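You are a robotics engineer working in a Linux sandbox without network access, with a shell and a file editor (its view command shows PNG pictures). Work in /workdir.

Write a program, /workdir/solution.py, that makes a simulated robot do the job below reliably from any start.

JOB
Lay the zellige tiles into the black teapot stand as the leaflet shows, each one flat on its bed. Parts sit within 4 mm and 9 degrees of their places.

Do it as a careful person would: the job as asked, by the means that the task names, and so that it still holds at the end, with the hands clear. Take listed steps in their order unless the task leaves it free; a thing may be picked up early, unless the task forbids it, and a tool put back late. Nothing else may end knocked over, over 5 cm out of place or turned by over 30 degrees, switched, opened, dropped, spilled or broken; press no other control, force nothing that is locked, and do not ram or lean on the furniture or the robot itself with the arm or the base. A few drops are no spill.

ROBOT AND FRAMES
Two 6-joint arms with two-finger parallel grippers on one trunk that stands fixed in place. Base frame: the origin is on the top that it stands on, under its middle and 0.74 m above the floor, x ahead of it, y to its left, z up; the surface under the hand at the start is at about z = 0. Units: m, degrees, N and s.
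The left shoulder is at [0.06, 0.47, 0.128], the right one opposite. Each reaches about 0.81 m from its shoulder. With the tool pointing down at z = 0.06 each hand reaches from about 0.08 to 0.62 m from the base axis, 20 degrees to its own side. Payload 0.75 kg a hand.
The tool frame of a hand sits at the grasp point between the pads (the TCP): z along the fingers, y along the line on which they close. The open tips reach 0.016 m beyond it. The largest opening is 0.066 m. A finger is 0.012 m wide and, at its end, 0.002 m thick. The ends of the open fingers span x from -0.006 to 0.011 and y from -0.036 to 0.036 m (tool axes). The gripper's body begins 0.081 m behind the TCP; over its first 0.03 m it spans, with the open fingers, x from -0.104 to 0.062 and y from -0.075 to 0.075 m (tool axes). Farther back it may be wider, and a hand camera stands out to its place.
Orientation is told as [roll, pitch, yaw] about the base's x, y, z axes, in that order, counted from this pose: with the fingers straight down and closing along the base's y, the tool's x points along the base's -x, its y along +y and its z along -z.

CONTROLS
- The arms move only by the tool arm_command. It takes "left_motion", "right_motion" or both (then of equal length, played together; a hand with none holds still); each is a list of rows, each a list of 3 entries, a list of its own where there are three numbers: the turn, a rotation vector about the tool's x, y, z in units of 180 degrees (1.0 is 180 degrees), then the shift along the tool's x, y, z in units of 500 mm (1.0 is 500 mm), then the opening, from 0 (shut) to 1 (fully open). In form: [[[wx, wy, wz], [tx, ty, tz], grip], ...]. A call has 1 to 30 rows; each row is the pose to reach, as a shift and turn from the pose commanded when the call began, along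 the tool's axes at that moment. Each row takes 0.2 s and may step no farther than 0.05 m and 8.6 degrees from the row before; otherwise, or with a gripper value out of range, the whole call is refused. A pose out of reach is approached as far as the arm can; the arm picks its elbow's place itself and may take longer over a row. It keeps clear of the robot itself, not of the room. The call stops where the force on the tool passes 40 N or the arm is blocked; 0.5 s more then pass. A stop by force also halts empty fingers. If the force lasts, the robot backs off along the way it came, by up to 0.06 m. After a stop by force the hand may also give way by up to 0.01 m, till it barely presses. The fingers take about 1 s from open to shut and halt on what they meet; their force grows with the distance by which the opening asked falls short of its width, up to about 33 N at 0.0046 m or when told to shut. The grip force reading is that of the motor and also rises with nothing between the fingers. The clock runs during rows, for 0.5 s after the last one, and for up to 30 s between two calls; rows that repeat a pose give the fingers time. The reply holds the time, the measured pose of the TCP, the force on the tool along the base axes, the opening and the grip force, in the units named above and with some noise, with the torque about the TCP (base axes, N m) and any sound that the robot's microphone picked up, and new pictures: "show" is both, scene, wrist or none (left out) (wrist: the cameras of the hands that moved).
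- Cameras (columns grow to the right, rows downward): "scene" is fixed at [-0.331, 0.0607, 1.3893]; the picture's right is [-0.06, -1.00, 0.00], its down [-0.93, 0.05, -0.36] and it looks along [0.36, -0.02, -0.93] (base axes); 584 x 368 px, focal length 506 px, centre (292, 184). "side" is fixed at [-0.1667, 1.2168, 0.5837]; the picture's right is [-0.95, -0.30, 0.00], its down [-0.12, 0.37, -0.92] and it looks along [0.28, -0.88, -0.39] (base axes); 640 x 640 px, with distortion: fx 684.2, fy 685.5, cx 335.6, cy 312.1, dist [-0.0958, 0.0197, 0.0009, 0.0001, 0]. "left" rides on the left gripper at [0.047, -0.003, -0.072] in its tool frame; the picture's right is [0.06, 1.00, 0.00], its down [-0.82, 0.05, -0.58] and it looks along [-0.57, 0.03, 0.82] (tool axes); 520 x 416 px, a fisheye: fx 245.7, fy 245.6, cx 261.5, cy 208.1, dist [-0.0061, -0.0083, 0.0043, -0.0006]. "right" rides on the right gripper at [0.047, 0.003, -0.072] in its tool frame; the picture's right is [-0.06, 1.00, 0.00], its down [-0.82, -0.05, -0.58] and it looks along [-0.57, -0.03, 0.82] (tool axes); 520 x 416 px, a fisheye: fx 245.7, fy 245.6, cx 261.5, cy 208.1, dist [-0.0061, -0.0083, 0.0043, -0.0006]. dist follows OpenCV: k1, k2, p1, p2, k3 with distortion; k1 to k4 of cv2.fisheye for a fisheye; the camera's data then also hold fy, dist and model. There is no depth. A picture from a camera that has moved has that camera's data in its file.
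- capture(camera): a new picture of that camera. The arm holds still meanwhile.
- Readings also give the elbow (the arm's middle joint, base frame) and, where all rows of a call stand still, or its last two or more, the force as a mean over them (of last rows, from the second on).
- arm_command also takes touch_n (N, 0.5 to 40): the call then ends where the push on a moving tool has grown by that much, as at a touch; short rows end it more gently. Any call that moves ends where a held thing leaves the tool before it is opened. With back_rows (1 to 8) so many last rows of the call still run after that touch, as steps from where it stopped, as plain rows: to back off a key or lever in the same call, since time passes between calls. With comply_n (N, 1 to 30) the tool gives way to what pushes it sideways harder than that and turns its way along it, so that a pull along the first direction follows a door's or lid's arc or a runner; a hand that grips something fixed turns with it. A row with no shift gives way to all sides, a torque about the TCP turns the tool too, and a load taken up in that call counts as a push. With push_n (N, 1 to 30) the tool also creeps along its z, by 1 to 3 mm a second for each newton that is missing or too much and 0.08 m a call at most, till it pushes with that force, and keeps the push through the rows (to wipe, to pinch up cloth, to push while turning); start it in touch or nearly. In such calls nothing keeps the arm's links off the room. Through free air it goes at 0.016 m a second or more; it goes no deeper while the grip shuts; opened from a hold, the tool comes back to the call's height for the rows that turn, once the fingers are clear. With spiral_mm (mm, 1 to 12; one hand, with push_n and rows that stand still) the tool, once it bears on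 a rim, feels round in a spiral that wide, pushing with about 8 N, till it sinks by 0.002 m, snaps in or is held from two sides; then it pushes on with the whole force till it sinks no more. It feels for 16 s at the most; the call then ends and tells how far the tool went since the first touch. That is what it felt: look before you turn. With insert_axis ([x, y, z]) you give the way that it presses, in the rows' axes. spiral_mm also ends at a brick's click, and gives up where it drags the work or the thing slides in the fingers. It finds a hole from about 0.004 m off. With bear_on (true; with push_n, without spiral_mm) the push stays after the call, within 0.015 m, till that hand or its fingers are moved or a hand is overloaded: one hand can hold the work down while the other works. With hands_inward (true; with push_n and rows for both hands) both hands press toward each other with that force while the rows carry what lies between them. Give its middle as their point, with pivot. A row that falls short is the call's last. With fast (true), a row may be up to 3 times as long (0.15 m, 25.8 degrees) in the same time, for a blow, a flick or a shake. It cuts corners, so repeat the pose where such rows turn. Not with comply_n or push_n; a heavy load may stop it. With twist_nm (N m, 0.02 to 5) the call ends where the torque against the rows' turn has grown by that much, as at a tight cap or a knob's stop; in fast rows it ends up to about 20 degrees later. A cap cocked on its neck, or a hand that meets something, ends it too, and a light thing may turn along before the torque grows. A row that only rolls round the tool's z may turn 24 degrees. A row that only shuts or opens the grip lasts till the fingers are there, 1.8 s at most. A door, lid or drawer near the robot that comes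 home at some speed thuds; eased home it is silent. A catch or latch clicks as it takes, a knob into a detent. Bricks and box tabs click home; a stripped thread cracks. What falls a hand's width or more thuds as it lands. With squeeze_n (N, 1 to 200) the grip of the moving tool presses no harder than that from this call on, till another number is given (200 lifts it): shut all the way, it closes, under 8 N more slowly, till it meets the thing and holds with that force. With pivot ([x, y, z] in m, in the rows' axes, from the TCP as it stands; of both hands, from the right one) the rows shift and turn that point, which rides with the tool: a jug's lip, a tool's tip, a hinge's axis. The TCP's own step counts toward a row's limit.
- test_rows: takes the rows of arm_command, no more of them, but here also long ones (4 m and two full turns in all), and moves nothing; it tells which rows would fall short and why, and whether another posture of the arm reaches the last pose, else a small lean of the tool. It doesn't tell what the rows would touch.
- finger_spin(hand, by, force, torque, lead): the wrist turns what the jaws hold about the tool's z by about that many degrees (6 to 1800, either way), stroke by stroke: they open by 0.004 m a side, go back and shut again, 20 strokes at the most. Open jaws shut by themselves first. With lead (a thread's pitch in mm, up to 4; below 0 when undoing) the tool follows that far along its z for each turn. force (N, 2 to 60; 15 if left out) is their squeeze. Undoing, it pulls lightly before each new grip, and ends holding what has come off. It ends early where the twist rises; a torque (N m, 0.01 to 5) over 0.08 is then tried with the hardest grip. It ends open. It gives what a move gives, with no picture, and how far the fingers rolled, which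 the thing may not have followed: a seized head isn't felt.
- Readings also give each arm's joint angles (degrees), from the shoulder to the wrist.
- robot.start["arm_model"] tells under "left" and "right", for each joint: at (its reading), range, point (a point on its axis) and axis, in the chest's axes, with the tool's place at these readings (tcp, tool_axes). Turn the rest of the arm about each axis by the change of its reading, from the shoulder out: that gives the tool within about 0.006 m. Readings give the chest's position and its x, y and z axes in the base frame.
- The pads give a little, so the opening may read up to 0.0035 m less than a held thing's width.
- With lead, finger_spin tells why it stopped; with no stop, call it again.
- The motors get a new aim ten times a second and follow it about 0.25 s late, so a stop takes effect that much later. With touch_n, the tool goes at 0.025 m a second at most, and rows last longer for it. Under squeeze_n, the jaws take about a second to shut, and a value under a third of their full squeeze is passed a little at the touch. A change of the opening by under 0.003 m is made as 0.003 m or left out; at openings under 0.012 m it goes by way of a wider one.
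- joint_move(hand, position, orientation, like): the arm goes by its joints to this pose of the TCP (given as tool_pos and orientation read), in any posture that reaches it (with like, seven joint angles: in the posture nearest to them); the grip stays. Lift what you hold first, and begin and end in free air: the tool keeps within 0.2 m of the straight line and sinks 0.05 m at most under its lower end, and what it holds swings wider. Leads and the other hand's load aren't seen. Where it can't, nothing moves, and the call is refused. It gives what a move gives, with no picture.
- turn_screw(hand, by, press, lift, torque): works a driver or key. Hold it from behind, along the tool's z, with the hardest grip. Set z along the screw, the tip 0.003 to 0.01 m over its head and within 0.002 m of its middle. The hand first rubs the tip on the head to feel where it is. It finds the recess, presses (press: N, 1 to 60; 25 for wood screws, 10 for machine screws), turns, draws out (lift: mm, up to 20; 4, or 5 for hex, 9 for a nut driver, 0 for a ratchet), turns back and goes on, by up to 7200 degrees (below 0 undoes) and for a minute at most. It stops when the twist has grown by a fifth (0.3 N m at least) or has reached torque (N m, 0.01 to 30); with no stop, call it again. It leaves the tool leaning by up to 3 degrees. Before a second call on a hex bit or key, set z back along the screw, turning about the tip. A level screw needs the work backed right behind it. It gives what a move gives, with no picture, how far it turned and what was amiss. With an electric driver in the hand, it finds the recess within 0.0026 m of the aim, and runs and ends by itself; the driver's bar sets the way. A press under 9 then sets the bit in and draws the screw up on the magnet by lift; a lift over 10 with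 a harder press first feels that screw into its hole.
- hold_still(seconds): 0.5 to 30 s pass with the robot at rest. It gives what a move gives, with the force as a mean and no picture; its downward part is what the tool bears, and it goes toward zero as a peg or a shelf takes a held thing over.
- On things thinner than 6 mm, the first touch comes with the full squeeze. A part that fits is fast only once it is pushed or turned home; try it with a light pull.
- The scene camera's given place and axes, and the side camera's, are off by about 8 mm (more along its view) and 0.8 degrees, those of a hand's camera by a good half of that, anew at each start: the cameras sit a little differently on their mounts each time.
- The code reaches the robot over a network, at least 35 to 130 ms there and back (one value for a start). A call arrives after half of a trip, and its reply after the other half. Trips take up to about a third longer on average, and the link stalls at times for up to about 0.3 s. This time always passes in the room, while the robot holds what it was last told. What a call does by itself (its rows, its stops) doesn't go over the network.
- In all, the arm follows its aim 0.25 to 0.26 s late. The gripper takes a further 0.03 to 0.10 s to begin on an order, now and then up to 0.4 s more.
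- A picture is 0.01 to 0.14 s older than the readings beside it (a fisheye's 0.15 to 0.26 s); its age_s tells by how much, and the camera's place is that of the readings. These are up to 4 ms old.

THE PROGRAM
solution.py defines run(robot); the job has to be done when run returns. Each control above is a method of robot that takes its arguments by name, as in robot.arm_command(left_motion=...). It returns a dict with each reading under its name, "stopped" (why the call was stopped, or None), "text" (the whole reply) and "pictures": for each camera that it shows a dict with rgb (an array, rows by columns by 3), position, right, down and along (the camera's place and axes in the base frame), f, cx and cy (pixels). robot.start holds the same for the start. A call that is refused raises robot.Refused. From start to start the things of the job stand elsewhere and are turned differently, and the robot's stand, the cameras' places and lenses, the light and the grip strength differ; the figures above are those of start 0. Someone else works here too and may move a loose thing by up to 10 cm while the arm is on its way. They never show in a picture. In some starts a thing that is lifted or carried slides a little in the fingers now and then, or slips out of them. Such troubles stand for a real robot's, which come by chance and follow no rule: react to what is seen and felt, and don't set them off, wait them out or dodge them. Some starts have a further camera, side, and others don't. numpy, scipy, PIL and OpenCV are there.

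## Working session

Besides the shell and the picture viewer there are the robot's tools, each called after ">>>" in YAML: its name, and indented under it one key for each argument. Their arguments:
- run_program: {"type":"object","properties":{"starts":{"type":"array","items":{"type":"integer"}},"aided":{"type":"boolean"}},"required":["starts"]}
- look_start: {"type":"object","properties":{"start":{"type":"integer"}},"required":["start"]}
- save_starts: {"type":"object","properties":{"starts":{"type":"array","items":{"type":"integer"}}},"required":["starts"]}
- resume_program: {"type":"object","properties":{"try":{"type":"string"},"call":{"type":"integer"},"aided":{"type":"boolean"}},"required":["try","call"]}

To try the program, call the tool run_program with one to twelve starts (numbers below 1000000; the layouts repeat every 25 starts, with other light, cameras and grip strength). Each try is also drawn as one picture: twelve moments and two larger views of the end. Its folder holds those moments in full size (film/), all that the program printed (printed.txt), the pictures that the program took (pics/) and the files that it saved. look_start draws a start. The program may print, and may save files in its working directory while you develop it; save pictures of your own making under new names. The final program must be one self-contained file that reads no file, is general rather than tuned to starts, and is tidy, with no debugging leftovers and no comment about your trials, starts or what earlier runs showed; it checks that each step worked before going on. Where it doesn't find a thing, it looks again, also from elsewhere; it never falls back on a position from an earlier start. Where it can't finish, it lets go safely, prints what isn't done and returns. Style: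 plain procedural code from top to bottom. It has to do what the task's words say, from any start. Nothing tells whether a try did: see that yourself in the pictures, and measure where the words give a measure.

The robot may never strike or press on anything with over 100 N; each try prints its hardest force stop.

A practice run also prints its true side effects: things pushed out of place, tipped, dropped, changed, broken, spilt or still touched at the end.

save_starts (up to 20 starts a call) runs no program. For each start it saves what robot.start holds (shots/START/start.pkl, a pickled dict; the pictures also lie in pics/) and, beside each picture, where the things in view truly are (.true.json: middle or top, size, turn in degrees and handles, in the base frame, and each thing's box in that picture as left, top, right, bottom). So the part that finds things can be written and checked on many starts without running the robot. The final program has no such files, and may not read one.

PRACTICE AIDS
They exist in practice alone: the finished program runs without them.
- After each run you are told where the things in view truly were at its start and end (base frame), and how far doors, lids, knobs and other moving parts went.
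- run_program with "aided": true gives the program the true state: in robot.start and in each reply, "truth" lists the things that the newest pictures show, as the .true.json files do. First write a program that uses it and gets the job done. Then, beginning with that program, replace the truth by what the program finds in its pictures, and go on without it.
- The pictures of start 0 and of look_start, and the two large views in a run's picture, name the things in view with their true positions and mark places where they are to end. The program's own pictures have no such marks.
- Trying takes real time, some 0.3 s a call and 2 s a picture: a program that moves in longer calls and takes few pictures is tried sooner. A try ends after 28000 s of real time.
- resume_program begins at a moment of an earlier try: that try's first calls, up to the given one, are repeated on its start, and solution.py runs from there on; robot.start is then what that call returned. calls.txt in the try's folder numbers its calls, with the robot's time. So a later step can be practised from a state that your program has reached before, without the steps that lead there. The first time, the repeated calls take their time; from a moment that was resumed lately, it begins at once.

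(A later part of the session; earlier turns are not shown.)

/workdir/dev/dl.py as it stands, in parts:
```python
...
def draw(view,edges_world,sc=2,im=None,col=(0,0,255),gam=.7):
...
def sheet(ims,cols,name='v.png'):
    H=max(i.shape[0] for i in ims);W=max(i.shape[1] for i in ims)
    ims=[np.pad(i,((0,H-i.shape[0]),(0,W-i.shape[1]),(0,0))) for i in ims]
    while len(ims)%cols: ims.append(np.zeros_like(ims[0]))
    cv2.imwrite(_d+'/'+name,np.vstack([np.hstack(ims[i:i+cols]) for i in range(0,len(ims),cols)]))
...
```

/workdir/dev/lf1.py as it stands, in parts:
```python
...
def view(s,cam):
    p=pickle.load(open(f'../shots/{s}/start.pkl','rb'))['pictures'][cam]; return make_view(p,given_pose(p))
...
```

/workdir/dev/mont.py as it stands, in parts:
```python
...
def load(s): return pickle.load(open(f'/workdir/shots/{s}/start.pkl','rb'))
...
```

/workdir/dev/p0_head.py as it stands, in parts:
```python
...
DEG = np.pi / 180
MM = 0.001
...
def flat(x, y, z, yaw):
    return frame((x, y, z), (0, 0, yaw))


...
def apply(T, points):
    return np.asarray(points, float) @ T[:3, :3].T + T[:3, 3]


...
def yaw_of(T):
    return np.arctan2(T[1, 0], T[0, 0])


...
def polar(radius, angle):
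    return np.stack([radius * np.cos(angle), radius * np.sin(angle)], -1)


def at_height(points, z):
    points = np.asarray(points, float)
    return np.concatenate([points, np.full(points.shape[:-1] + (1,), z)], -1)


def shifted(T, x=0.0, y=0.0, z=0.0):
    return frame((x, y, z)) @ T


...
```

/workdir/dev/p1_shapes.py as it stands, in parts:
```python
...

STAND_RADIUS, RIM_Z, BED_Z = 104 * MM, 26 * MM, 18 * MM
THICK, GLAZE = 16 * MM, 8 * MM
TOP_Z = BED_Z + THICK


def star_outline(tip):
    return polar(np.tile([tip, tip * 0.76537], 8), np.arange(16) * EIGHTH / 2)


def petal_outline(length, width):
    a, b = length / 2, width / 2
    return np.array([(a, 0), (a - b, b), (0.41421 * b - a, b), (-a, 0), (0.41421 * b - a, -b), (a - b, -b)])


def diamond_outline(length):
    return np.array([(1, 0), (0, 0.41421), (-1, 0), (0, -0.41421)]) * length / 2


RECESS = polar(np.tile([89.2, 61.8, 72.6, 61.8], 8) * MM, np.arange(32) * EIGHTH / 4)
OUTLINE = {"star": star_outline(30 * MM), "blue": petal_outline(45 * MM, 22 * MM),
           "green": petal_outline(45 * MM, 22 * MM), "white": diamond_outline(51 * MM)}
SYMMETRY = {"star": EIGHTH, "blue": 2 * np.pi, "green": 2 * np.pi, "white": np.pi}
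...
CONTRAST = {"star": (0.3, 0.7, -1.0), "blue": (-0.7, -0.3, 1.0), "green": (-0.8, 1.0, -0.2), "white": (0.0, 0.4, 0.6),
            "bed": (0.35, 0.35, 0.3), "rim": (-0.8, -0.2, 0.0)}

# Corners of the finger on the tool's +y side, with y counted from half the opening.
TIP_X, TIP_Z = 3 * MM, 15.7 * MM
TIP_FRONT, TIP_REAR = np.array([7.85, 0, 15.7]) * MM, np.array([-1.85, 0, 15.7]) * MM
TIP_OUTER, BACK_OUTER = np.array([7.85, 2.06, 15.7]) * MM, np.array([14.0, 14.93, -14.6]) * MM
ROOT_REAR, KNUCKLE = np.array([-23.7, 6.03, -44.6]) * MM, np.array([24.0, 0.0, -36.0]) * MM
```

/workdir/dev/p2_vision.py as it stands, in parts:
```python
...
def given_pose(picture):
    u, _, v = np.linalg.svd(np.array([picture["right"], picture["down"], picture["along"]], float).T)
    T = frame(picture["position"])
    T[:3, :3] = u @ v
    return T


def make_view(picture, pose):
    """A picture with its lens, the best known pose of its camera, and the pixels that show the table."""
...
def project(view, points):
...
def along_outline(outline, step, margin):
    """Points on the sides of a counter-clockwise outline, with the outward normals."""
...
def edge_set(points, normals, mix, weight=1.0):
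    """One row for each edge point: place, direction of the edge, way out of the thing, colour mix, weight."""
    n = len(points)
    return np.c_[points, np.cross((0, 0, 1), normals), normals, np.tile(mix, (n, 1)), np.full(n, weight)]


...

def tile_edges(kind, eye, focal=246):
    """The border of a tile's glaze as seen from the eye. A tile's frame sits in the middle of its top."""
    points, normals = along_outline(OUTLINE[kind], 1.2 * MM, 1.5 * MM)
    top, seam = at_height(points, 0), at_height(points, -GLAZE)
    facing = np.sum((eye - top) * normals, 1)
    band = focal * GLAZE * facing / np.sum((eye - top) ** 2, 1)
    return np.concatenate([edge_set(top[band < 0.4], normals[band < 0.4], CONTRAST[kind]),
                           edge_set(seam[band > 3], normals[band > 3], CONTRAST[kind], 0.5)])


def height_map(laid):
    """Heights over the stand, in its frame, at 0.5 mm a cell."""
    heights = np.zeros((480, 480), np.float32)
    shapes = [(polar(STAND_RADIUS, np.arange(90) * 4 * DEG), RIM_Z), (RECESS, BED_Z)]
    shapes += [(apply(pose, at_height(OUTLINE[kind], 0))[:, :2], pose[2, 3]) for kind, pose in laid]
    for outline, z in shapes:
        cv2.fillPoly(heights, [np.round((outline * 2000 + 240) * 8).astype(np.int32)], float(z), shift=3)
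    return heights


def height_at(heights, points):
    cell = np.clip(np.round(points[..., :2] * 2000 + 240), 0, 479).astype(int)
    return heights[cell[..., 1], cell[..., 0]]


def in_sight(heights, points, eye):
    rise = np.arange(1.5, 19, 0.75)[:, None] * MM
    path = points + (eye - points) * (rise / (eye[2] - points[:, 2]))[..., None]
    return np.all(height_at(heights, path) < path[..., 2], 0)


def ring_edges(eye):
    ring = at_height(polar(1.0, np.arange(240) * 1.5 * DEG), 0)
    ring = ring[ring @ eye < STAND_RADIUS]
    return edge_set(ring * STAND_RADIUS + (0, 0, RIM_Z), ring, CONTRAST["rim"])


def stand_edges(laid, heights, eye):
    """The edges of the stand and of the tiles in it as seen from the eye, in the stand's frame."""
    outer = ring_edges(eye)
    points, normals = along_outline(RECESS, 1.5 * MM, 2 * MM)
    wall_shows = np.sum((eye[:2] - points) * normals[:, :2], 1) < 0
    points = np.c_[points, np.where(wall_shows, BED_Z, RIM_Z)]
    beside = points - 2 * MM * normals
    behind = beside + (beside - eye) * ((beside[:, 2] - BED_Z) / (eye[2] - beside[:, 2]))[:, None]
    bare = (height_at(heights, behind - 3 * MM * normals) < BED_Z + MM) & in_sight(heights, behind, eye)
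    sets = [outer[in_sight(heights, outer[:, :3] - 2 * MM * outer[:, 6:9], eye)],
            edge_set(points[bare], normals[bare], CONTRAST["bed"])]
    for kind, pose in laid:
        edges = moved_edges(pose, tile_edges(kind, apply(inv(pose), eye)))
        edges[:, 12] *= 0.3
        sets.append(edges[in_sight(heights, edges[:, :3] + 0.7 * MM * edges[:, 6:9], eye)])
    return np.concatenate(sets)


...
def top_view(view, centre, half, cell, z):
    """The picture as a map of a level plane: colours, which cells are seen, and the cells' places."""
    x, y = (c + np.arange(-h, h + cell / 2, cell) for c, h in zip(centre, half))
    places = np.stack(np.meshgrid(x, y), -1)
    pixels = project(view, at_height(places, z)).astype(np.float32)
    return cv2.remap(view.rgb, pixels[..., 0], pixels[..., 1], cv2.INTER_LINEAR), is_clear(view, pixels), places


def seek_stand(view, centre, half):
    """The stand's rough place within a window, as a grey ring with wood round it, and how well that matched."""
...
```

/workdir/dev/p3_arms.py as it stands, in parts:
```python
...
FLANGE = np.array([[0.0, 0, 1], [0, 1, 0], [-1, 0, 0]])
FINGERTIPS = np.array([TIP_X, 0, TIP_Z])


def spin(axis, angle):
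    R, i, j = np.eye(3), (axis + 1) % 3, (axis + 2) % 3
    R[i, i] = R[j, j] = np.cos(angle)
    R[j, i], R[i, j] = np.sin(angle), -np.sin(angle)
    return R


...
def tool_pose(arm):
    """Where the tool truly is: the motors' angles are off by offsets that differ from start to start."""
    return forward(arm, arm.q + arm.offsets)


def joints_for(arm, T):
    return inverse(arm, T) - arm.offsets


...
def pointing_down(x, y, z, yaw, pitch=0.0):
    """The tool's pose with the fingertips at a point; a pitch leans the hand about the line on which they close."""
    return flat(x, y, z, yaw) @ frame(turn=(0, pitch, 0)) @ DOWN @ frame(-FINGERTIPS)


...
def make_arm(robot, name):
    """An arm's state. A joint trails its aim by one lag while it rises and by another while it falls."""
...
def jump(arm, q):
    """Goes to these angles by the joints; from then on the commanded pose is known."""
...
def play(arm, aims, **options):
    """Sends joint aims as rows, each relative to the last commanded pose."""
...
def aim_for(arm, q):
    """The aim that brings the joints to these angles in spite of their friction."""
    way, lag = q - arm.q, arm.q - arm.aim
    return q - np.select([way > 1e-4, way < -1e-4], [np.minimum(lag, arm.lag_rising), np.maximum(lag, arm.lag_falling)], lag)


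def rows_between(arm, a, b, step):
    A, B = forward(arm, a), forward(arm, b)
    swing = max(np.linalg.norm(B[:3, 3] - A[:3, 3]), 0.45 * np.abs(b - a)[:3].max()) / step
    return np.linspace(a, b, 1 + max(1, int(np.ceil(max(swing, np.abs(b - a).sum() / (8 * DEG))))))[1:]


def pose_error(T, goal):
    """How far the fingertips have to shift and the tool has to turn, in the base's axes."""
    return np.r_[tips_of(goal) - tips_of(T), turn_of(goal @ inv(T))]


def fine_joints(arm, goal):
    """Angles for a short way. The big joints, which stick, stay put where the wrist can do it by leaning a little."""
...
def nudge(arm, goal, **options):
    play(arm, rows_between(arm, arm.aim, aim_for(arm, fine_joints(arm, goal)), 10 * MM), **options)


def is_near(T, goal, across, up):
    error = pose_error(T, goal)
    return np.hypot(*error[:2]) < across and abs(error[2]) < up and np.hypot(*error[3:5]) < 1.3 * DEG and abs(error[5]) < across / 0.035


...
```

```bash
cd /workdir/dev; cat > e8.py <<'E'
import pickle
class Interrupted(Exception): pass
def run(robot):
    rng=np.random.default_rng(2); LOG=[]
    arms=[make_arm(robot,n) for n in ('right','left')]
    for a in arms:
        a.axes=np.array([a.side*-1,1,1,1,-a.side,1,-a.side])
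        jump(a,joints_for(a,pointing_down(0.33,0.42*a.side,0.2,0)))
    for a in arms[:1]:
        for k in range(10):
            az=-a.side*rng.uniform(45,70)*DEG; r=rng.uniform(0.38,0.575); xy=a.shoulder[:2]+polar(r,az); yaw=az+rng.uniform(-80,80)*DEG
            G=pointing_down(*xy,0.06,yaw)
            q=joints_for(a,shifted(G,z=0.035)); play(a,rows_between(a,a.aim,aim_for(a,q),0.03))
            for stage,(dz,across,up) in enumerate(((0.025,0.002,0.003),(0.017,0.001,0.0015),(0.009,0.0005,0.0012),(0,0.0008,0.001))):
                g=shifted(G,z=dz)
                for it in range(8):
                    qs=[a.q/DEG]
                    for n in range(3):
                        play(a,[a.aim]); qs.append(a.q/DEG)
                    e=pose_error(tool_pose(a),g); B=spin(2,az)
                    LOG.append((a.name,k,r,stage,it,np.r_[e[:3]@B*1000,e[3:]@B/DEG],a.q/DEG,a.aim/DEG,fine_joints(a,g)/DEG,np.array(qs)))
                    if is_near(tool_pose(a),g,across,up): break
                    nudge(a,g)
    pickle.dump(LOG,open('log.pkl','wb'))
E
cat p0_head.py p1_shapes.py p2_vision.py p3_arms.py e8.py > ../solution.py
```

```text
(no output)
```

>>> run_program:
  starts: [3]

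```text
start 3: the program ran to its end; ended at 456 s after 538 calls; force stops 0; side effects: none; picture: runs/012_start3/film.png
truly, at the start (base frame, m): teapot stand middle [0.33, 0.022, 0.013], turned -159.0 degrees; star tile middle [0.134, -0.244, 0.008], turned -1.0 degrees; petal tile middle [0.097, 0.136, 0.008], turned 89.0 degrees; diamond tile middle [0.395, 0.253, 0.008], turned 109.0 degrees; diamond tile middle [0.369, 0.421, 0.008], turned -130.0 degrees; petal tile middle [0.457, 0.256, 0.008], turned -156.0 degrees; diamond tile middle [0.443, -0.306, 0.008], turned 67.0 degrees; diamond tile middle [0.152, -0.083, 0.008], turned -15.0 degrees; diamond tile middle [0.231, 0.22, 0.008], turned 94.0 degrees; petal tile middle [0.186, -0.165, 0.008], turned -176.0 degrees; diamond tile middle [0.374, 0.495, 0.008], turned -122.0 degrees; petal tile middle [0.265, 0.35, 0.008], turned 81.0 degrees; diamond tile middle [0.446, -0.149, 0.008], turned 19.0 degrees; diamond tile middle [0.403, -0.475, 0.008], turned 144.0 degrees; petal tile middle [0.52, -0.206, 0.008], turned 40.0 degrees; petal tile middle [0.219, -0.286, 0.008], turned 36.0 degrees
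truly, at the end (base frame, m): teapot stand middle [0.33, 0.022, 0.013], turned -159.0 degrees; star tile middle [0.134, -0.244, 0.008], turned -1.0 degrees; petal tile middle [0.097, 0.136, 0.008], turned 89.0 degrees; diamond tile middle [0.395, 0.253, 0.008], turned 109.0 degrees; diamond tile middle [0.369, 0.421, 0.008], turned -130.0 degrees; petal tile middle [0.457, 0.256, 0.008], turned -156.0 degrees; diamond tile middle [0.443, -0.306, 0.008], turned 67.0 degrees; diamond tile middle [0.152, -0.083, 0.008], turned -15.0 degrees; diamond tile middle [0.231, 0.22, 0.008], turned 94.0 degrees; petal tile middle [0.186, -0.165, 0.008], turned -176.0 degrees; diamond tile middle [0.374, 0.495, 0.008], turned -122.0 degrees; petal tile middle [0.265, 0.35, 0.008], turned 81.0 degrees; diamond tile middle [0.446, -0.149, 0.008], turned 19.0 degrees; diamond tile middle [0.403, -0.475, 0.008], turned 144.0 degrees; petal tile middle [0.52, -0.206, 0.008], turned 40.0 degrees; petal tile middle [0.219, -0.286, 0.008], turned 36.0 degrees
```

```bash
cd /workdir/dev; cat > a12.py <<'E'
from dl import *
from collections import defaultdict
L=pickle.load(open('../runs/012_start3/log.pkl','rb'))
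Q=np.array([e[9] for e in L]); D=np.diff(Q,axis=1)
print('rms change in still calls',np.sqrt((D**2).mean(0)), np.abs(D).max(0))
cnt=defaultdict(list); d=defaultdict(int)
for e in L: d[(e[0],e[1],e[3])]+=1
for k,v in d.items(): cnt[k[2]].append(v-1)
for st in cnt: print(st,cnt[st])
for a,b in list(zip(L[:-1],L[1:]))[:60]:
    if np.abs(b[7]-a[7]).max()>1e-6 and a[1]==b[1]: print('lag0',(a[6]-a[7])[1:],'daim',(b[7]-a[7])[1:],'dq',(b[9][0]-a[6])[1:],'later',(b[6]-b[9][0])[1:])
E
python3 a12.py
```

```text
rms change in still calls [[0.02 0.06 0.11 0.04 0.11 0.04]
 [0.01 0.04 0.08 0.03 0.07 0.03]
 [0.01 0.04 0.08 0.02 0.07 0.02]] [[0.05 0.28 0.47 0.16 0.44 0.21]
 [0.06 0.17 0.28 0.1  0.24 0.13]
 [0.05 0.15 0.3  0.1  0.39 0.1 ]]
0 [1, 1, 1, 2, 1, 7, 1, 4, 1, 1]
1 [1, 1, 4, 1, 1, 3, 2, 1, 1, 3]
2 [5, 1, 2, 1, 6, 7, 7, 1, 4, 6]
3 [1, 3, 2, 1, 1, 2, 2, 5, 4, 2]
lag0 [ 0.27  1.31  0.09 -0.26  0.  ] daim [ 1.19  0.    0.25 -0.79  0.  ] dq [ 1.17 -0.05  0.04 -0.75 -0.03] later [ 0.06 -0.09  0.    0.03  0.03]
lag0 [ 0.24  1.24 -0.19 -0.28  0.03] daim [ 0.    2.66 -0.37 -2.32  0.65] dq [ 0.19  1.41  0.01 -1.74  0.23] later [-0.01  0.11  0.   -0.11 -0.01]
lag0 [ 0.5   0.13  0.18  0.23 -0.37] daim [ 0.    1.38 -0.23 -2.12  0.  ] dq [-0.01  1.5  -0.07 -2.35  0.03] later [ 0.04  0.11  0.   -0.14 -0.03]
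lag0 [ 0.53  0.36  0.33 -0.14 -0.37] daim [ 0.   -0.83 -0.12  0.4   0.  ] dq [-0.   -0.29 -0.49  0.67  0.1 ] later [ 0.03 -0.09  0.08 -0.01  0.07]
lag0 [ 0.55  0.83  0.04  0.12 -0.2 ] daim [ 0.    0.    0.33 -0.11  0.  ] dq [ 0.03  0.04 -0.   -0.07  0.  ] later [ 0.01 -0.06  0.08 -0.02 -0.06]
lag0 [ 0.59  0.81 -0.21  0.15 -0.26] daim [0.   0.   0.23 0.   0.  ] dq [ 0.03 -0.11  0.16 -0.05 -0.02] later [-0.   -0.01  0.08 -0.05 -0.04]
lag0 [ 0.62  0.68 -0.2   0.06 -0.32] daim [ 0.   0.  -0.3  0.3  0. ] dq [-0.01  0.03 -0.04  0.4   0.04] later [ 0.05 -0.12  0.    0.07  0.  ]
lag0 [ 0.69  0.54 -0.    0.18 -0.22] daim [ 1.55  0.   -0.15 -0.32  0.  ] dq [ 1.31  0.11 -0.01 -0.5   0.  ] later [ 0.09 -0.1   0.07  0.09 -0.06]
lag0 [ 0.59  0.82 -0.14 -0.09 -0.05] daim [ 0.    2.33 -0.3  -1.99  0.  ] dq [-0.01  1.66  0.04 -1.87  0.02] later [ 0.05  0.04  0.02  0.04 -0.05]
lag0 [ 0.6   0.38  0.21 -0.08 -0.1 ] daim [ 0.98  0.    0.41 -0.4  -0.65] dq [ 0.9  -0.15 -0.06 -0.17 -0.26] later [-0.01  0.13 -0.   -0.12 -0.03]
lag0 [ 0.52  0.42 -0.26 -0.04  0.24] daim [ 0.    1.61  0.22 -1.89  0.  ] dq [ 0.13  0.97  0.47 -1.38 -0.02] later [ 0.05  0.01 -0.06  0.02  0.01]
lag0 [ 0.7  -0.05  0.01  0.39  0.2 ] daim [ 0.    1.71 -0.19 -2.35  0.  ] dq [ 0.05  1.55 -0.02 -2.24 -0.02] later [ 0.06  0.19 -0.04 -0.03 -0.02]
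lag0 [ 0.81 -0.02  0.14  0.47  0.16] daim [ 0.   -0.92  0.    0.    0.  ] dq [ 0.03 -0.07  0.02 -0.32  0.03] later [ 0.06 -0.15 -0.    0.1  -0.01]
lag0 [0.9  0.67 0.16 0.25 0.18] daim [ 0.    0.   -0.11  0.56  0.  ] dq [ 0.01 -0.02  0.02  0.15 -0.03] later [-0.08  0.07 -0.04  0.24 -0.01]
lag0 [ 1.45  0.12  0.33 -0.02 -0.42] daim [ 1.67  1.12 -0.22 -1.73  0.28] dq [ 0.49  1.09 -0.6  -1.67  0.79] later [ 0.11  0.07  0.04  0.04 -0.15]
lag0 [ 0.36  0.24 -0.01  0.01 -0.02] daim [ 1.13  0.    0.24 -0.55 -0.55] dq [ 1.11  0.04  0.01 -0.29  0.03] later [ 0.07 -0.05  0.06  0.07 -0.03]
lag0 [ 0.41  0.24 -0.18  0.34  0.52] daim [ 0.    0.    0.08 -0.32  0.  ] dq [ 0.09  0.08  0.32 -0.26 -0.42] later [ 0.02 -0.01  0.   -0.01  0.01]
lag0 [0.52 0.3  0.06 0.38 0.11] daim [-1.17  0.   -0.26 -0.13  0.  ] dq [-0.29  0.02 -0.03 -0.45 -0.08] later [-0.02  0.03 -0.   -0.01  0.  ]
lag0 [1.37 0.36 0.29 0.05 0.03] daim [ 0.    0.   -0.24  0.31  0.52] dq [-0.03 -0.02 -0.57  0.18  0.15] later [-0.03  0.02  0.    0.01  0.  ]
lag0 [ 1.27  0.4  -0.04 -0.07 -0.32] daim [ 0.    2.2   0.22 -2.95  0.25] dq [ 0.03  1.79  0.26 -2.5   0.38] later [-0.04  0.08 -0.   -0.04  0.  ]
lag0 [ 1.26  0.07  0.01  0.34 -0.19] daim [ 0.    0.    0.   -0.34  0.  ] dq [-0.04  0.19  0.07 -0.57 -0.06] later [-0.04  0.04  0.    0.   -0.01]
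lag0 [ 1.15  0.34  0.08  0.11 -0.26] daim [ 2.02  0.    0.   -0.52  0.  ] dq [ 1.    0.03 -0.07 -0.61 -0.02] later [ 0.01  0.07 -0.   -0.08  0.  ]
lag0 [ 0.14  0.45  0.   -0.07 -0.27] daim [0.2 0.  0.  0.  0. ] dq [ 0.15  0.02 -0.02 -0.03  0.  ] later [ 0.06  0.    0.07  0.02 -0.06]
lag0 [ 0.35  1.24 -0.08 -0.33 -0.22] daim [ 0.    2.25  0.   -2.16  0.  ] dq [ 0.12  1.37  0.17 -1.74  0.04] later [ 0.01  0.11 -0.08 -0.18 -0.09]
lag0 [ 0.49  0.48  0.01 -0.09 -0.27] daim [ 0.   -1.04 -0.07  0.4   0.  ] dq [ 0.06 -0.37  0.03  0.45  0.04] later [ 0.01 -0.09  0.06  0.   -0.05]
lag0 [ 0.6   0.95  0.17  0.03 -0.19] daim [ 0.    2.12  0.25 -1.95 -0.68] dq [-0.02  1.42  0.01 -2.12  0.03] later [ 0.05  0.04  0.03  0.05 -0.03]
lag0 [ 0.62  0.39 -0.05 -0.18  0.48] daim [ 1.09  0.    0.   -0.47  0.  ] dq [ 0.88 -0.09 -0.06 -0.35 -0.26] later [-0.01  0.17  0.09 -0.11 -0.06]
lag0 [ 0.44  0.48 -0.08 -0.13  0.18] daim [ 0.    1.76  0.08 -2.13  0.  ] dq [ 0.22  1.11  0.24 -1.66 -0.11] later [ 0.02  0.09 -0.06 -0.02  0.04]
lag0 [ 0.45  0.99 -0.01 -0.19  0.39] daim [ 0.    2.74  0.25 -2.26 -0.29] dq [ 0.06  2.11  0.   -2.17 -0.3 ] later [-0.07  0.23  0.   -0.16 -0.02]
lag0 [ 0.52  0.56 -0.23 -0.2   0.34] daim [ 0.69  0.    0.31 -0.69  0.  ] dq [ 0.3   0.29  0.35 -0.87  0.05] later [ 0.21 -0.07  0.16  0.14 -0.04]
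lag0 [ 0.43  0.68 -0.   -0.15  0.32] daim [ 0.    1.71 -0.17 -1.84  0.  ] dq [ 0.23  0.83 -0.04 -1.25 -0.01] later [ 0.08 -0.05  0.02  0.08 -0.02]
lag0 [ 0.73 -0.25  0.15  0.51  0.29] daim [ 0.    0.   -0.09  0.65  0.  ] dq [-0.05  0.44 -0.03 -0.07  0.05] later [-0.    0.3   0.04 -0.1  -0.06]
lag0 [ 0.68  0.48  0.24 -0.31  0.28] daim [ 0.   -1.06 -0.08  0.    0.  ] dq [-0.04  0.   -0.22 -0.02 -0.15] later [ 0.07 -0.21 -0.    0.13 -0.11]
lag0 [ 0.72  1.33  0.1  -0.19  0.03] daim [ 0.   -0.39  0.25  0.    0.  ] dq [ 0.02 -0.7   0.12  0.25  0.06] later [ 0.03 -0.26 -0.02  0.14  0.02]
lag0 [ 0.76  0.77 -0.05  0.19  0.11] daim [ 0.    0.96  0.   -0.24  0.  ] dq [ 0.04  0.09  0.06 -0.34 -0.04] later [-0.03  0.13 -0.1  -0.08  0.06]
lag0 [ 0.77  0.03 -0.1   0.01  0.13] daim [0.   0.22 0.05 0.21 0.  ] dq [ 0.02  0.28  0.08  0.1  -0.05] later [ 0.06  0.03 -0.08  0.03  0.05]
lag0 [ 0.88  0.15 -0.12 -0.04  0.12] daim [ 0.    1.43  0.06 -2.04  0.  ] dq [-0.    1.41  0.22 -1.86 -0.07] later [-0.02  0.11  0.   -0.09 -0.01]
lag0 [-0.    2.18  0.   -0.87  0.14] daim [ 0.    3.58  0.22 -2.15  0.  ] dq [ 0.73  1.71  0.31 -1.35 -0.04] later [-0.13  0.47  0.09 -0.3  -0.01]
lag0 [ 0.6   0.78  0.17 -0.36  0.09] daim [-1.79  0.   -0.44  0.    0.  ] dq [-0.2  -0.29 -0.53  0.2   0.06] later [-0.34  0.51 -0.04 -0.31 -0.01]
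lag0 [ 1.85  0.99  0.05 -0.47  0.14] daim [-0.48  0.    0.11 -0.53  0.  ] dq [-0.06 -1.47  0.12  0.91 -0.02] later [ 0.06 -0.12 -0.07 -0.44  0.01]
```

```bash
cd /workdir/dev; cat ba2.py; echo ------; cat lf1.py; echo -----; cat t2.py; echo ----; cat e5.py | head -60; ls ../runs | head -30
```

```text
from dl import *
D=pickle.load(open('cal1.pkl','rb')); V=pickle.load(open('ba1.pkl','rb'))
P=np.concatenate([at_height(polar(r,np.arange(8)*EIGHTH),RIM_Z) for r in (0.06,0.1)])
for key,(M0,M,rec,tr) in D.items():
    s,h=key; vs=[(r,C) for k,r,C in V if k==key]
    S=flat(*tr[0]['centre'][:2],0,wrap(tr[0]['yaw']*DEG,EIGHTH))
    q=[kin.ik(h,kin.pose(r[h+'_tool_pos'],r[h+'_orientation'])) for r,C in vs]
    views=[make_view(r['pictures'][h],C) for r,C in vs]; U=[project(v,P) for v in views]; OK=[is_clear(v,u) for v,u in zip(views,U)]
    def res(x,use,show=False):
        x=x*use; out=[]
        SS=S@flat(x[6]*MM,x[7]*MM,x[8]*MM,x[9]*DEG); MM_=frame(x[10:13]*MM,x[13:16]*DEG)@M
        for qq,v,u,ok,(r,C) in zip(q,views,U,OK,vs):
            v.pose=kin.fk(h,qq+x[:6]*DEG)@MM_
            Pw=apply(SS,P*(1+x[16]/100)); out.append((project(v,Pw)-u)[ok].ravel()/3)
            if show:
                E=inv(SS)@v.pose@inv(C); print('   ',(apply(E,[0,0,RIM_Z])-(0,0,RIM_Z))*1000,turn_of(E)/DEG)
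        return np.concatenate(out+[x/np.array([3]*6+[.3,.3,.1,.3]+[1]*3+[.3]*3+[10])*.3])
    for name,use in (('off',[1]*10+[0]*7),('off+scale',[1]*10+[0]*6+[1]),('all',[1]*17)):
        use=np.array(use); f=least_squares(res,np.zeros(17),args=(use,),loss='soft_l1',f_scale=.3)
        print(key,name,'rms px',round(3*np.sqrt(np.mean(f.fun[:-17]**2)),2),f.x*use)
    if key==(0,'left'): res(f.x,use,True)
    use=np.array([1]*10+[0]*7); f=least_squares(res,np.zeros(17),args=(use,),loss='soft_l1',f_scale=.3)
    D[key]=D[key]+(f.x[:6]*DEG,)
pickle.dump(D,open('cal2.pkl','wb'))
------
from dl import *
import lib
def view(s,cam):
    p=pickle.load(open(f'../shots/{s}/start.pkl','rb'))['pictures'][cam]; return make_view(p,given_pose(p))
def corners(x,y,yaw,w,h,lean):
    return apply(flat(x,y,0,yaw),[(h*np.sin(lean),w/2,h*np.cos(lean)),(h*np.sin(lean),-w/2,h*np.cos(lean)),(0,-w/2,0),(0,w/2,0)])
obs={1:[(717,-5),(848,28),(819,116),(718,68)],2:[(1259,298),(1352,206),(1307,180),(1230,255)],4:[(227,337),(360,376),(330,468),(216,424)],5:[(645,357),(770,320),(779,398),(668,428)],
 11:[(1618,686),(1741,649),(1752,730),(1647,761)],18:[(1119,1283),(1251,1282),(1251,1358),(1134,1364)],12:[(1*205,1186),(133,1053),(186,1063),(247,1161)],17:[(812,1541),(895,1447),(843,1421),(754,1497)]}
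for s,o in obs.items():
    v=view(s,'scene'); o=(np.array(o)-(496*(s%4),313*(s//4)))/.85
    f=least_squares(lambda x:(project(v,corners(*x))-o).ravel(),[.5,0,0,.35,.25,.6]); print(s,f.x*[1000,1000,1/DEG,1000,1000,1/DEG],np.abs(f.fun).max())
# mast: foot, knee
for s,uv in ((1,[(741,213)]),(2,[(1194,121)])): print(lib.onplane(pickle.load(open(f'../shots/{s}/start.pkl','rb'))['pictures']['scene'],view(s,'scene').pose,(np.array(uv)-(496*(s%4),0))/.85,0.03))
p=pickle.load(open('../shots/0/start.pkl','rb'))['pictures']['side']; T=given_pose(p)
for uv in [(427,346),(477,348),(452,322),(457,295),(520,155),(570,42),(573,0)]:
    d=lib.rays(p,T,uv); print(uv,(T[:3,3]-d*T[1,3]/d[1])*1000)
-----
from dl import *
import lib
D=pickle.load(open('cal2.pkl','rb'))
def outl(kind,g):
    if kind=='star': return polar(np.tile([g[0],g[1]],8)*MM,np.arange(16)*EIGHTH/2)
    if kind=='white': return np.array([(g[4],0),(0,g[5]),(-g[4],0),(0,-g[5])])*MM/2
    return petal_outline(g[2]*MM,g[3]*MM)
g=np.array([30,22.96,45,22,51,21.1,8.]);NG=len(g)
views=[]
for (s,h),(M0,M,rec,tr,off) in D.items():
    for tag,T,r,C in rec:
        if tag!='tile': continue
        q=kin.ik(h,kin.pose(r[h+'_tool_pos'],r[h+'_orientation'])); tool=kin.fk(h,q+off)
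        v=make_view(r['pictures'][h],tool@M); cover_fingers(v,tool,0.066)
        t=min(tr[1:],key=lambda t:np.linalg.norm(np.array(t['centre'][:2])-T[:2,3]))
        kind={'star':'star','peta':'blue','diam':'white'}[t['name'][:4]]
        P=flat(*t['centre'][:2],THICK,t['yaw']*DEG)
        if kind=='blue':
            u=project(v,P[:3,3]).astype(int); c=v.rgb[u[1],u[0]]
            if c[1]>c[2]: kind='green'
        v.P0=P; P,sh,n=fit_pose(v,lambda e:tile_edges(kind,e),P,[5*MM,5*MM,.1*MM,.1*DEG,.1*DEG,5*DEG],(14,9,5,3,2))
        v.P=P; v.kind=kind; v.key=(s,h); v.q=q; v.IF=lib.polysamp(outl(kind,g),1.2*MM,1.5*MM); v.sh=sh; views.append(v)
def pts(v,g):
    p,n=lib.polypts(outl(v.kind,g),*v.IF); n=at_height(n,0)
    return np.concatenate([at_height(p,0),at_height(p,-g[6]*MM)]),np.concatenate([n,n]),np.repeat([0,1],len(p))
for reach in (2,2):
    obs=[]
    for v in views:
        P,N,cl=pts(v,g); eye=apply(inv(v.P),v.pose[:3,3]); band=246*8*MM*np.sum((eye-P)*N,1)/np.sum((eye-P)**2,1)
        f,n,st,us=find_edges(v,moved_edges(v.P,edge_set(P,N,CONTRAST[v.kind])),reach); ok=st>.3
        obs.append((np.flatnonzero(ok),f[ok],n[ok],band[ok]))
    for _ in range(4):
        A=np.zeros((NG,NG));b=np.zeros(NG);st=[];R=[]
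        for v,(i,f,n,band) in zip(views,obs):
            P,N,cl=pts(v,g); dP=[pts(v,g+1e-3*e)[0]-P for e in np.eye(NG)]; pr=lambda X:project(v,apply(v.P,X))
            u=pr(P[i]); r=np.sum((f-u)*n,1)
            Jg=np.stack([np.sum((pr(P[i]+d[i])-u)*n,1)/1e-3 for d in dP],1)
            sl=np.stack([np.sum((pr(P[i]+1e-5*e)-u)*n,1)/1e-5 for e in np.eye(3)],1); Jp=np.c_[sl,np.cross(P[i],sl)]
            w=1/(1+(r/.4)**2)**2*np.where(cl[i]==0,band<0,band>2.5)
            pull=np.diag(1/np.array([1,1,.5*MM,.2*DEG,.2*DEG,1])**2); tw=twist_of(inv(v.P)@flat(*v.P[:2,3],THICK,yaw_of(v.P)))
            Hp=np.linalg.inv(Jp.T@(Jp*w[:,None])+pull);B=Jp.T@(Jg*w[:,None]);bp=Jp.T@(w*r)+pull@tw
            A+=Jg.T@(Jg*w[:,None])-B.T@Hp@B;b+=Jg.T@(w*r)-B.T@Hp@bp;st.append((Hp,B,bp));R.append(np.c_[r,cl[i],band,np.full(len(r),list(OUTLINE).index(v.kind))])
        d=np.linalg.solve(A+1e-3*np.eye(NG),b);g=g+d
        for v,(Hp,B,bp) in zip(views,st):
            x=Hp@(bp-B@d); v.P=v.P@frame(x[:3],x[3:])
    print(g)
R=np.concatenate(R)
for k,kind in enumerate(OUTLINE):
  for c in (0,1):
    r=R[(R[:,1]==c)&(R[:,3]==k)]; print(kind,c,[(float(a),round(float(np.median(r[m,0])),2),round(float(np.std(r[m,0])),2)) for a in np.arange(-4,7,1.) for m in [(r[:,2]>=a)&(r[:,2]<a+1)] if m.sum()>8 and (c==0 or a>=0)])
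for kind in OUTLINE: OUTLINE[kind]=outl(kind,g)
GLAZE=g[6]*MM
for v in views:
    P,sh,n=fit_pose(v,lambda e:tile_edges(v.kind,e),v.P,[5*MM,5*MM,5*MM,.1*DEG,.1*DEG,5*DEG],(2,2))
    print(v.key,v.kind,np.round(v.q/DEG),(P[:3,3]-v.P0[:3,3])*1000,round(wrap(yaw_of(P)-yaw_of(v.P0))/DEG,1),round(sh,2),n)
----
def run(robot):
    h='right'
    B=pose([0.30,-0.04,0.09]); r=jm(robot,h,B); q0=ik(h,B); A=fk(h,q0-np.radians([1.5,3,-2.5,1.5,1.5,2])); rad=np.array([np.cos(q0[0]),np.sin(q0[0]),0])
    def trial(T,tag,n=1):
        play(robot,h,[A],tag='A'); play(robot,h,[T]*n,tag=tag)
    for k in range(12): trial(B,'rep')
    for k in range(12): trial(B,'rep5',5)
    for k in range(30):
        T=B.copy(); T[:3,3]+=rad*0.0002*k; trial(T,'rad',3)
    for k in range(30):
        T=B.copy(); T[:3,:3]=Rot.from_rotvec(np.cross([0,0,1],rad)*np.radians(0.07*k)).as_matrix()@B[:3,:3]; trial(T,'pit',3)
    for k in range(1,31):
        T=CMD[h].copy(); T[:3,3]-=rad*0.0003; play(robot,h,[T],tag='inw')
    for k in range(1,31):
        T=CMD[h].copy(); T[:3,3]+=np.cross([0,0,1],rad)*0.0003; play(robot,h,[T],tag='tan')
    save()
002_start1
003_start0
004_start0
005_start0
005_start2
006_start3
007_start3
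008_start3
008_start4
009_start3
010_start3
011_start3
011_start4
012_start3
```

View /workdir/start0/pics/000_scene.png

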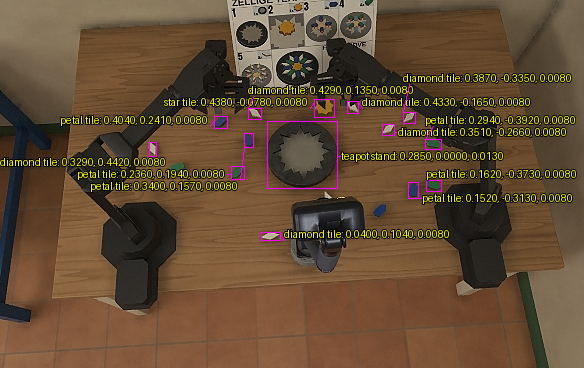

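```bash
cd /workdir/dev; python3 - <<'E'
import re
s=open('p1_shapes.py').read()
s=s.replace("STAND_RADIUS, RIM_Z, BED_Z = 104 * MM, 26 * MM, 18 * MM\nTHICK, GLAZE = 16 * MM, 8 * MM","STAND_RADIUS, RING_Z, RIM_Z, BED_Z = 104 * MM, 24.2 * MM, 26 * MM, 17.7 * MM\nTHICK, GLAZE = 16 * MM, 6 * MM")
s=s.replace("[89.2, 61.8, 72.6, 61.8]","[88.5, 61.05, 71.65, 61.05]")
s=s.replace("star_outline(30 * MM)","star_outline(29.85 * MM)").replace("petal_outline(45 * MM, 22 * MM)","petal_outline(44.45 * MM, 21.9 * MM)").replace("diamond_outline(51 * MM)","diamond_outline(51.8 * MM)")
s=s[:s.index("# Corners of the finger")]+'''# Corners of the finger on the tool's +y side, with y counted from half the opening.
FINGERTIPS = np.array([3.35, 0, 15.9]) * MM
TIP_FRONT, TIP_REAR = np.array([8.2, 0, 15.9]) * MM, np.array([-1.5, 0, 15.9]) * MM
TIP_OUTER, BACK_OUTER = np.array([8.2, 2.06, 15.9]) * MM, np.array([14.35, 14.93, -14.4]) * MM
ROOT_REAR, KNUCKLE = np.array([-23.35, 6.03, -44.4]) * MM, np.array([24.0, 0.0, -36.0]) * MM
'''
open('p1_shapes.py','w').write(s)
s=open('p3_arms.py').read()
s=s.replace("FINGERTIPS = np.array([TIP_X, 0, TIP_Z])\n","")
open('p3_arms.py','w').write(s)
s=open('p2_vision.py').read()
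s=s.replace("ring * STAND_RADIUS + (0, 0, RIM_Z)","ring * STAND_RADIUS + (0, 0, RING_Z)")
a=s.index("    points, normals = along_outline(RECESS"); b=s.index("    for kind, pose in laid:\n        edges = moved")
s=s[:a]+'''    points, normals = along_outline(RECESS, 1.5 * MM, 2 * MM)
    top, foot = at_height(points, RIM_Z), at_height(points, BED_Z)
    wall = band_width(top, -normals, eye, RIM_Z - BED_Z)
    beside = np.where(wall[:, None] > 0, foot, top) - 2 * MM * normals
    behind = beside + (beside - eye) * ((beside[:, 2] - BED_Z) / (eye[2] - beside[:, 2]))[:, None]
    bare = (height_at(heights, behind - 3 * MM * normals) < BED_Z + MM) & in_sight(heights, behind, eye)
    lit = (wall > 2.5) & in_sight(heights, top - 0.5 * MM * normals - (0, 0, 2 * MM), eye)
    sets = [outer[in_sight(heights, outer[:, :3] + (0, 0, RIM_Z - RING_Z), eye)],
            edge_set(top[bare & (wall < 0)], normals[bare & (wall < 0)], CONTRAST["bed"]),
            edge_set(foot[bare & (wall > 0)], normals[bare & (wall > 0)], CONTRAST["bed"], 0.3),
            edge_set(top[lit], -normals[lit], CONTRAST["bed"])]
'''+s[b:]
a=s.index("def tile_edges"); b=s.index("def height_map")
s=s[:a]+'''def band_width(points, normals, eye, height):
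    """How many pixels wide an upright face looks in a hand's camera; below zero where it is turned away."""
    return 246 * height * np.sum((eye - points) * normals, 1) / np.sum((eye - points) ** 2, 1)


def tile_edges(kind, eye):
    """The border of a tile's glaze as seen from the eye. A tile's frame sits in the middle of its top."""
    points, normals = along_outline(OUTLINE[kind], 1.2 * MM, 1.5 * MM)
    top, seam = at_height(points, 0), at_height(points, -GLAZE)
    band = band_width(top, normals, eye, GLAZE)
    return np.concatenate([edge_set(top[band < 0.3], normals[band < 0.3], CONTRAST[kind]),
                           edge_set(seam[band > 2], normals[band > 2], CONTRAST[kind], 0.5)])


'''+s[b:]
s+='''

def leaflet_points(across, up):
    """Points on the leaflet, which leans back, counted from the middle of its lower edge."""
    across, up = np.broadcast_arrays(across, up)
    return np.stack([up * np.sin(LEAFLET_LEAN), across, up * np.cos(LEAFLET_LEAN)], -1)


def seek_leaflet(view):
    """The leaflet's pose, as the one with white paper inside its border and wood outside."""
    warmth = (view.rgb[..., 0] - view.rgb[..., 2]) / (view.rgb[..., 0] + view.rgb[..., 2] + 10)
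    table, seen, _ = top_view(view, (0.3, 0), (0.25, 0.45), 5 * MM, 0)
    wood = np.median(table[seen], 0)
    is_paper = np.clip(3 - 5 * warmth * (wood[0] + wood[2] + 10) / (wood[0] - wood[2]), 0, 1) * (view.rgb[..., 2] > 1.1 * wood[2])
    half, across, up = LEAFLET_WIDTH / 2, np.linspace(-0.48, 0.48, 30) * LEAFLET_WIDTH, np.linspace(0.03, 0.9, 15) * LEAFLET_HEIGHT
    inner, outer = (np.concatenate([leaflet_points(across, d), leaflet_points(half - d, up), leaflet_points(d - half, up)])
                    for d in (6 * MM, -10 * MM))
    best = (-np.inf, None)
    shifts = at_height(list(itertools.product(np.arange(0.42, 0.66, 0.005), np.arange(-0.3, 0.3, 0.005))), 0)
    for yaw in np.arange(-24, 25, 2) * DEG:
        pixels = (project(view, apply(flat(0, 0, 0, yaw), points) + shifts[:, None]) for points in (inner, outer))
        inside, outside = (map_coordinates(is_paper, (p[..., 1], p[..., 0]), order=0, cval=np.nan) for p in pixels)
        score = np.nansum(inside - outside, 1)
        if score.max() > best[0]:
            best = (score.max(), flat(*shifts[np.argmax(score)], yaw))
    return best[1]
'''
open('p2_vision.py','w').write(s)
s=open('p1_shapes.py').read()
s=s.replace("TOP_Z = BED_Z + THICK\n","TOP_Z = BED_Z + THICK\nLEAFLET_WIDTH, LEAFLET_HEIGHT, LEAFLET_LEAN = 0.42, 0.297, 30 * DEG\n")
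open('p1_shapes.py','w').write(s)
E
cat > t3.py <<'E'
from dl import *
ims=[]
for s in range(20):
    p=pickle.load(open(f'../shots/{s}/start.pkl','rb'))['pictures']['scene']; v=make_view(p,given_pose(p))
    tr=json.load(open(glob.glob(f'../shots/{s}/pics/*scene.true.json')[0])); tr=tr if isinstance(tr,list) else tr['things']
    t0=time.time(); S,sc=seek_stand(v,(0.3,0),(0.15,0.25)); L=seek_leaflet(v)
    c=[t for t in tr if 'stand' in t['name']]; c=np.array(c[0]['centre'][:2]) if c else np.zeros(2)
    print(s,round(sc,2),(S[:2,3]-c)*1000,c,'leaf',L[:2,3]*1000,round(yaw_of(L)/DEG),round(time.time()-t0,1))
    h=LEAFLET_WIDTH/2;u=np.linspace(0,LEAFLET_HEIGHT,30)
    P=np.concatenate([apply(L,np.concatenate([leaflet_points(np.linspace(-h,h,40),0),leaflet_points(h,u),leaflet_points(-h,u)])),apply(S,at_height(polar(.104,np.arange(60)*6*DEG),.026))])
    ims.append(draw(v,P,sc=1)[:,92:492][:300])
sheet(ims,5)
E
python3 t3.py
```

```text
0 0.88 [11. -2.] [0.28 0.  ] leaf [530. -30.] 2 1.2
1 0.89 [12.  3.] [ 0.29 -0.04] leaf [540. 105.] -8 1.2
2 0.67 [ 5. -6.] [0.28 0.  ] leaf [490. -45.] 2 1.2
3 0.72 [12. -6.] [0.33 0.02] leaf [535.  80.] -6 1.1
4 0.91 [-11.   8.] [0.28 0.1 ] leaf [550.  65.] 0 1.2
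5 0.91 [-5. -5.] [0.26 0.13] leaf [520. 155.] 6 1.2
6 0.85 [10.  0.] [ 0.29 -0.1 ] leaf [ 570. -120.] -6 1.2
7 0.93 [  8. -13.] [0.27 0.03] leaf [550.  75.] 6 1.2
8 0.9 [-11.   6.] [ 0.28 -0.1 ] leaf [ 500. -190.] 2 1.2
9 0.91 [19. 20.] [0.28 0.1 ] leaf [560. 195.] -6 1.2
10 0.91 [-1. 13.] [0.22 0.13] leaf [475.  15.] -4 1.2
11 0.83 [ -4. -29.] [ 0.31 -0.03] leaf [550.  50.] -10 1.2
12 0.62 [-4. -7.] [0.31 0.07] leaf [480.  85.] -2 1.2
13 0.93 [-5.  8.] [ 0.33 -0.  ] leaf [500. -45.] 2 1.2
14 0.74 [-34. -13.] [ 0.23 -0.  ] leaf [455.  20.] -2 1.1
15 0.91 [-15.   4.] [0.28 0.1 ] leaf [470. 235.] 0 1.2
16 0.9 [-18.   1.] [ 0.27 -0.13] leaf [530.   0.] 2 1.1
17 0.56 [-6. -6.] [ 0.29 -0.11] leaf [545. -75.] -6 1.1
18 0.91 [ 6. 29.] [0.27 0.04] leaf [545. 145.] -10 1.1
19 0.9 [29.  6.] [ 0.28 -0.  ] leaf [570.  40.] 0 1.1
```

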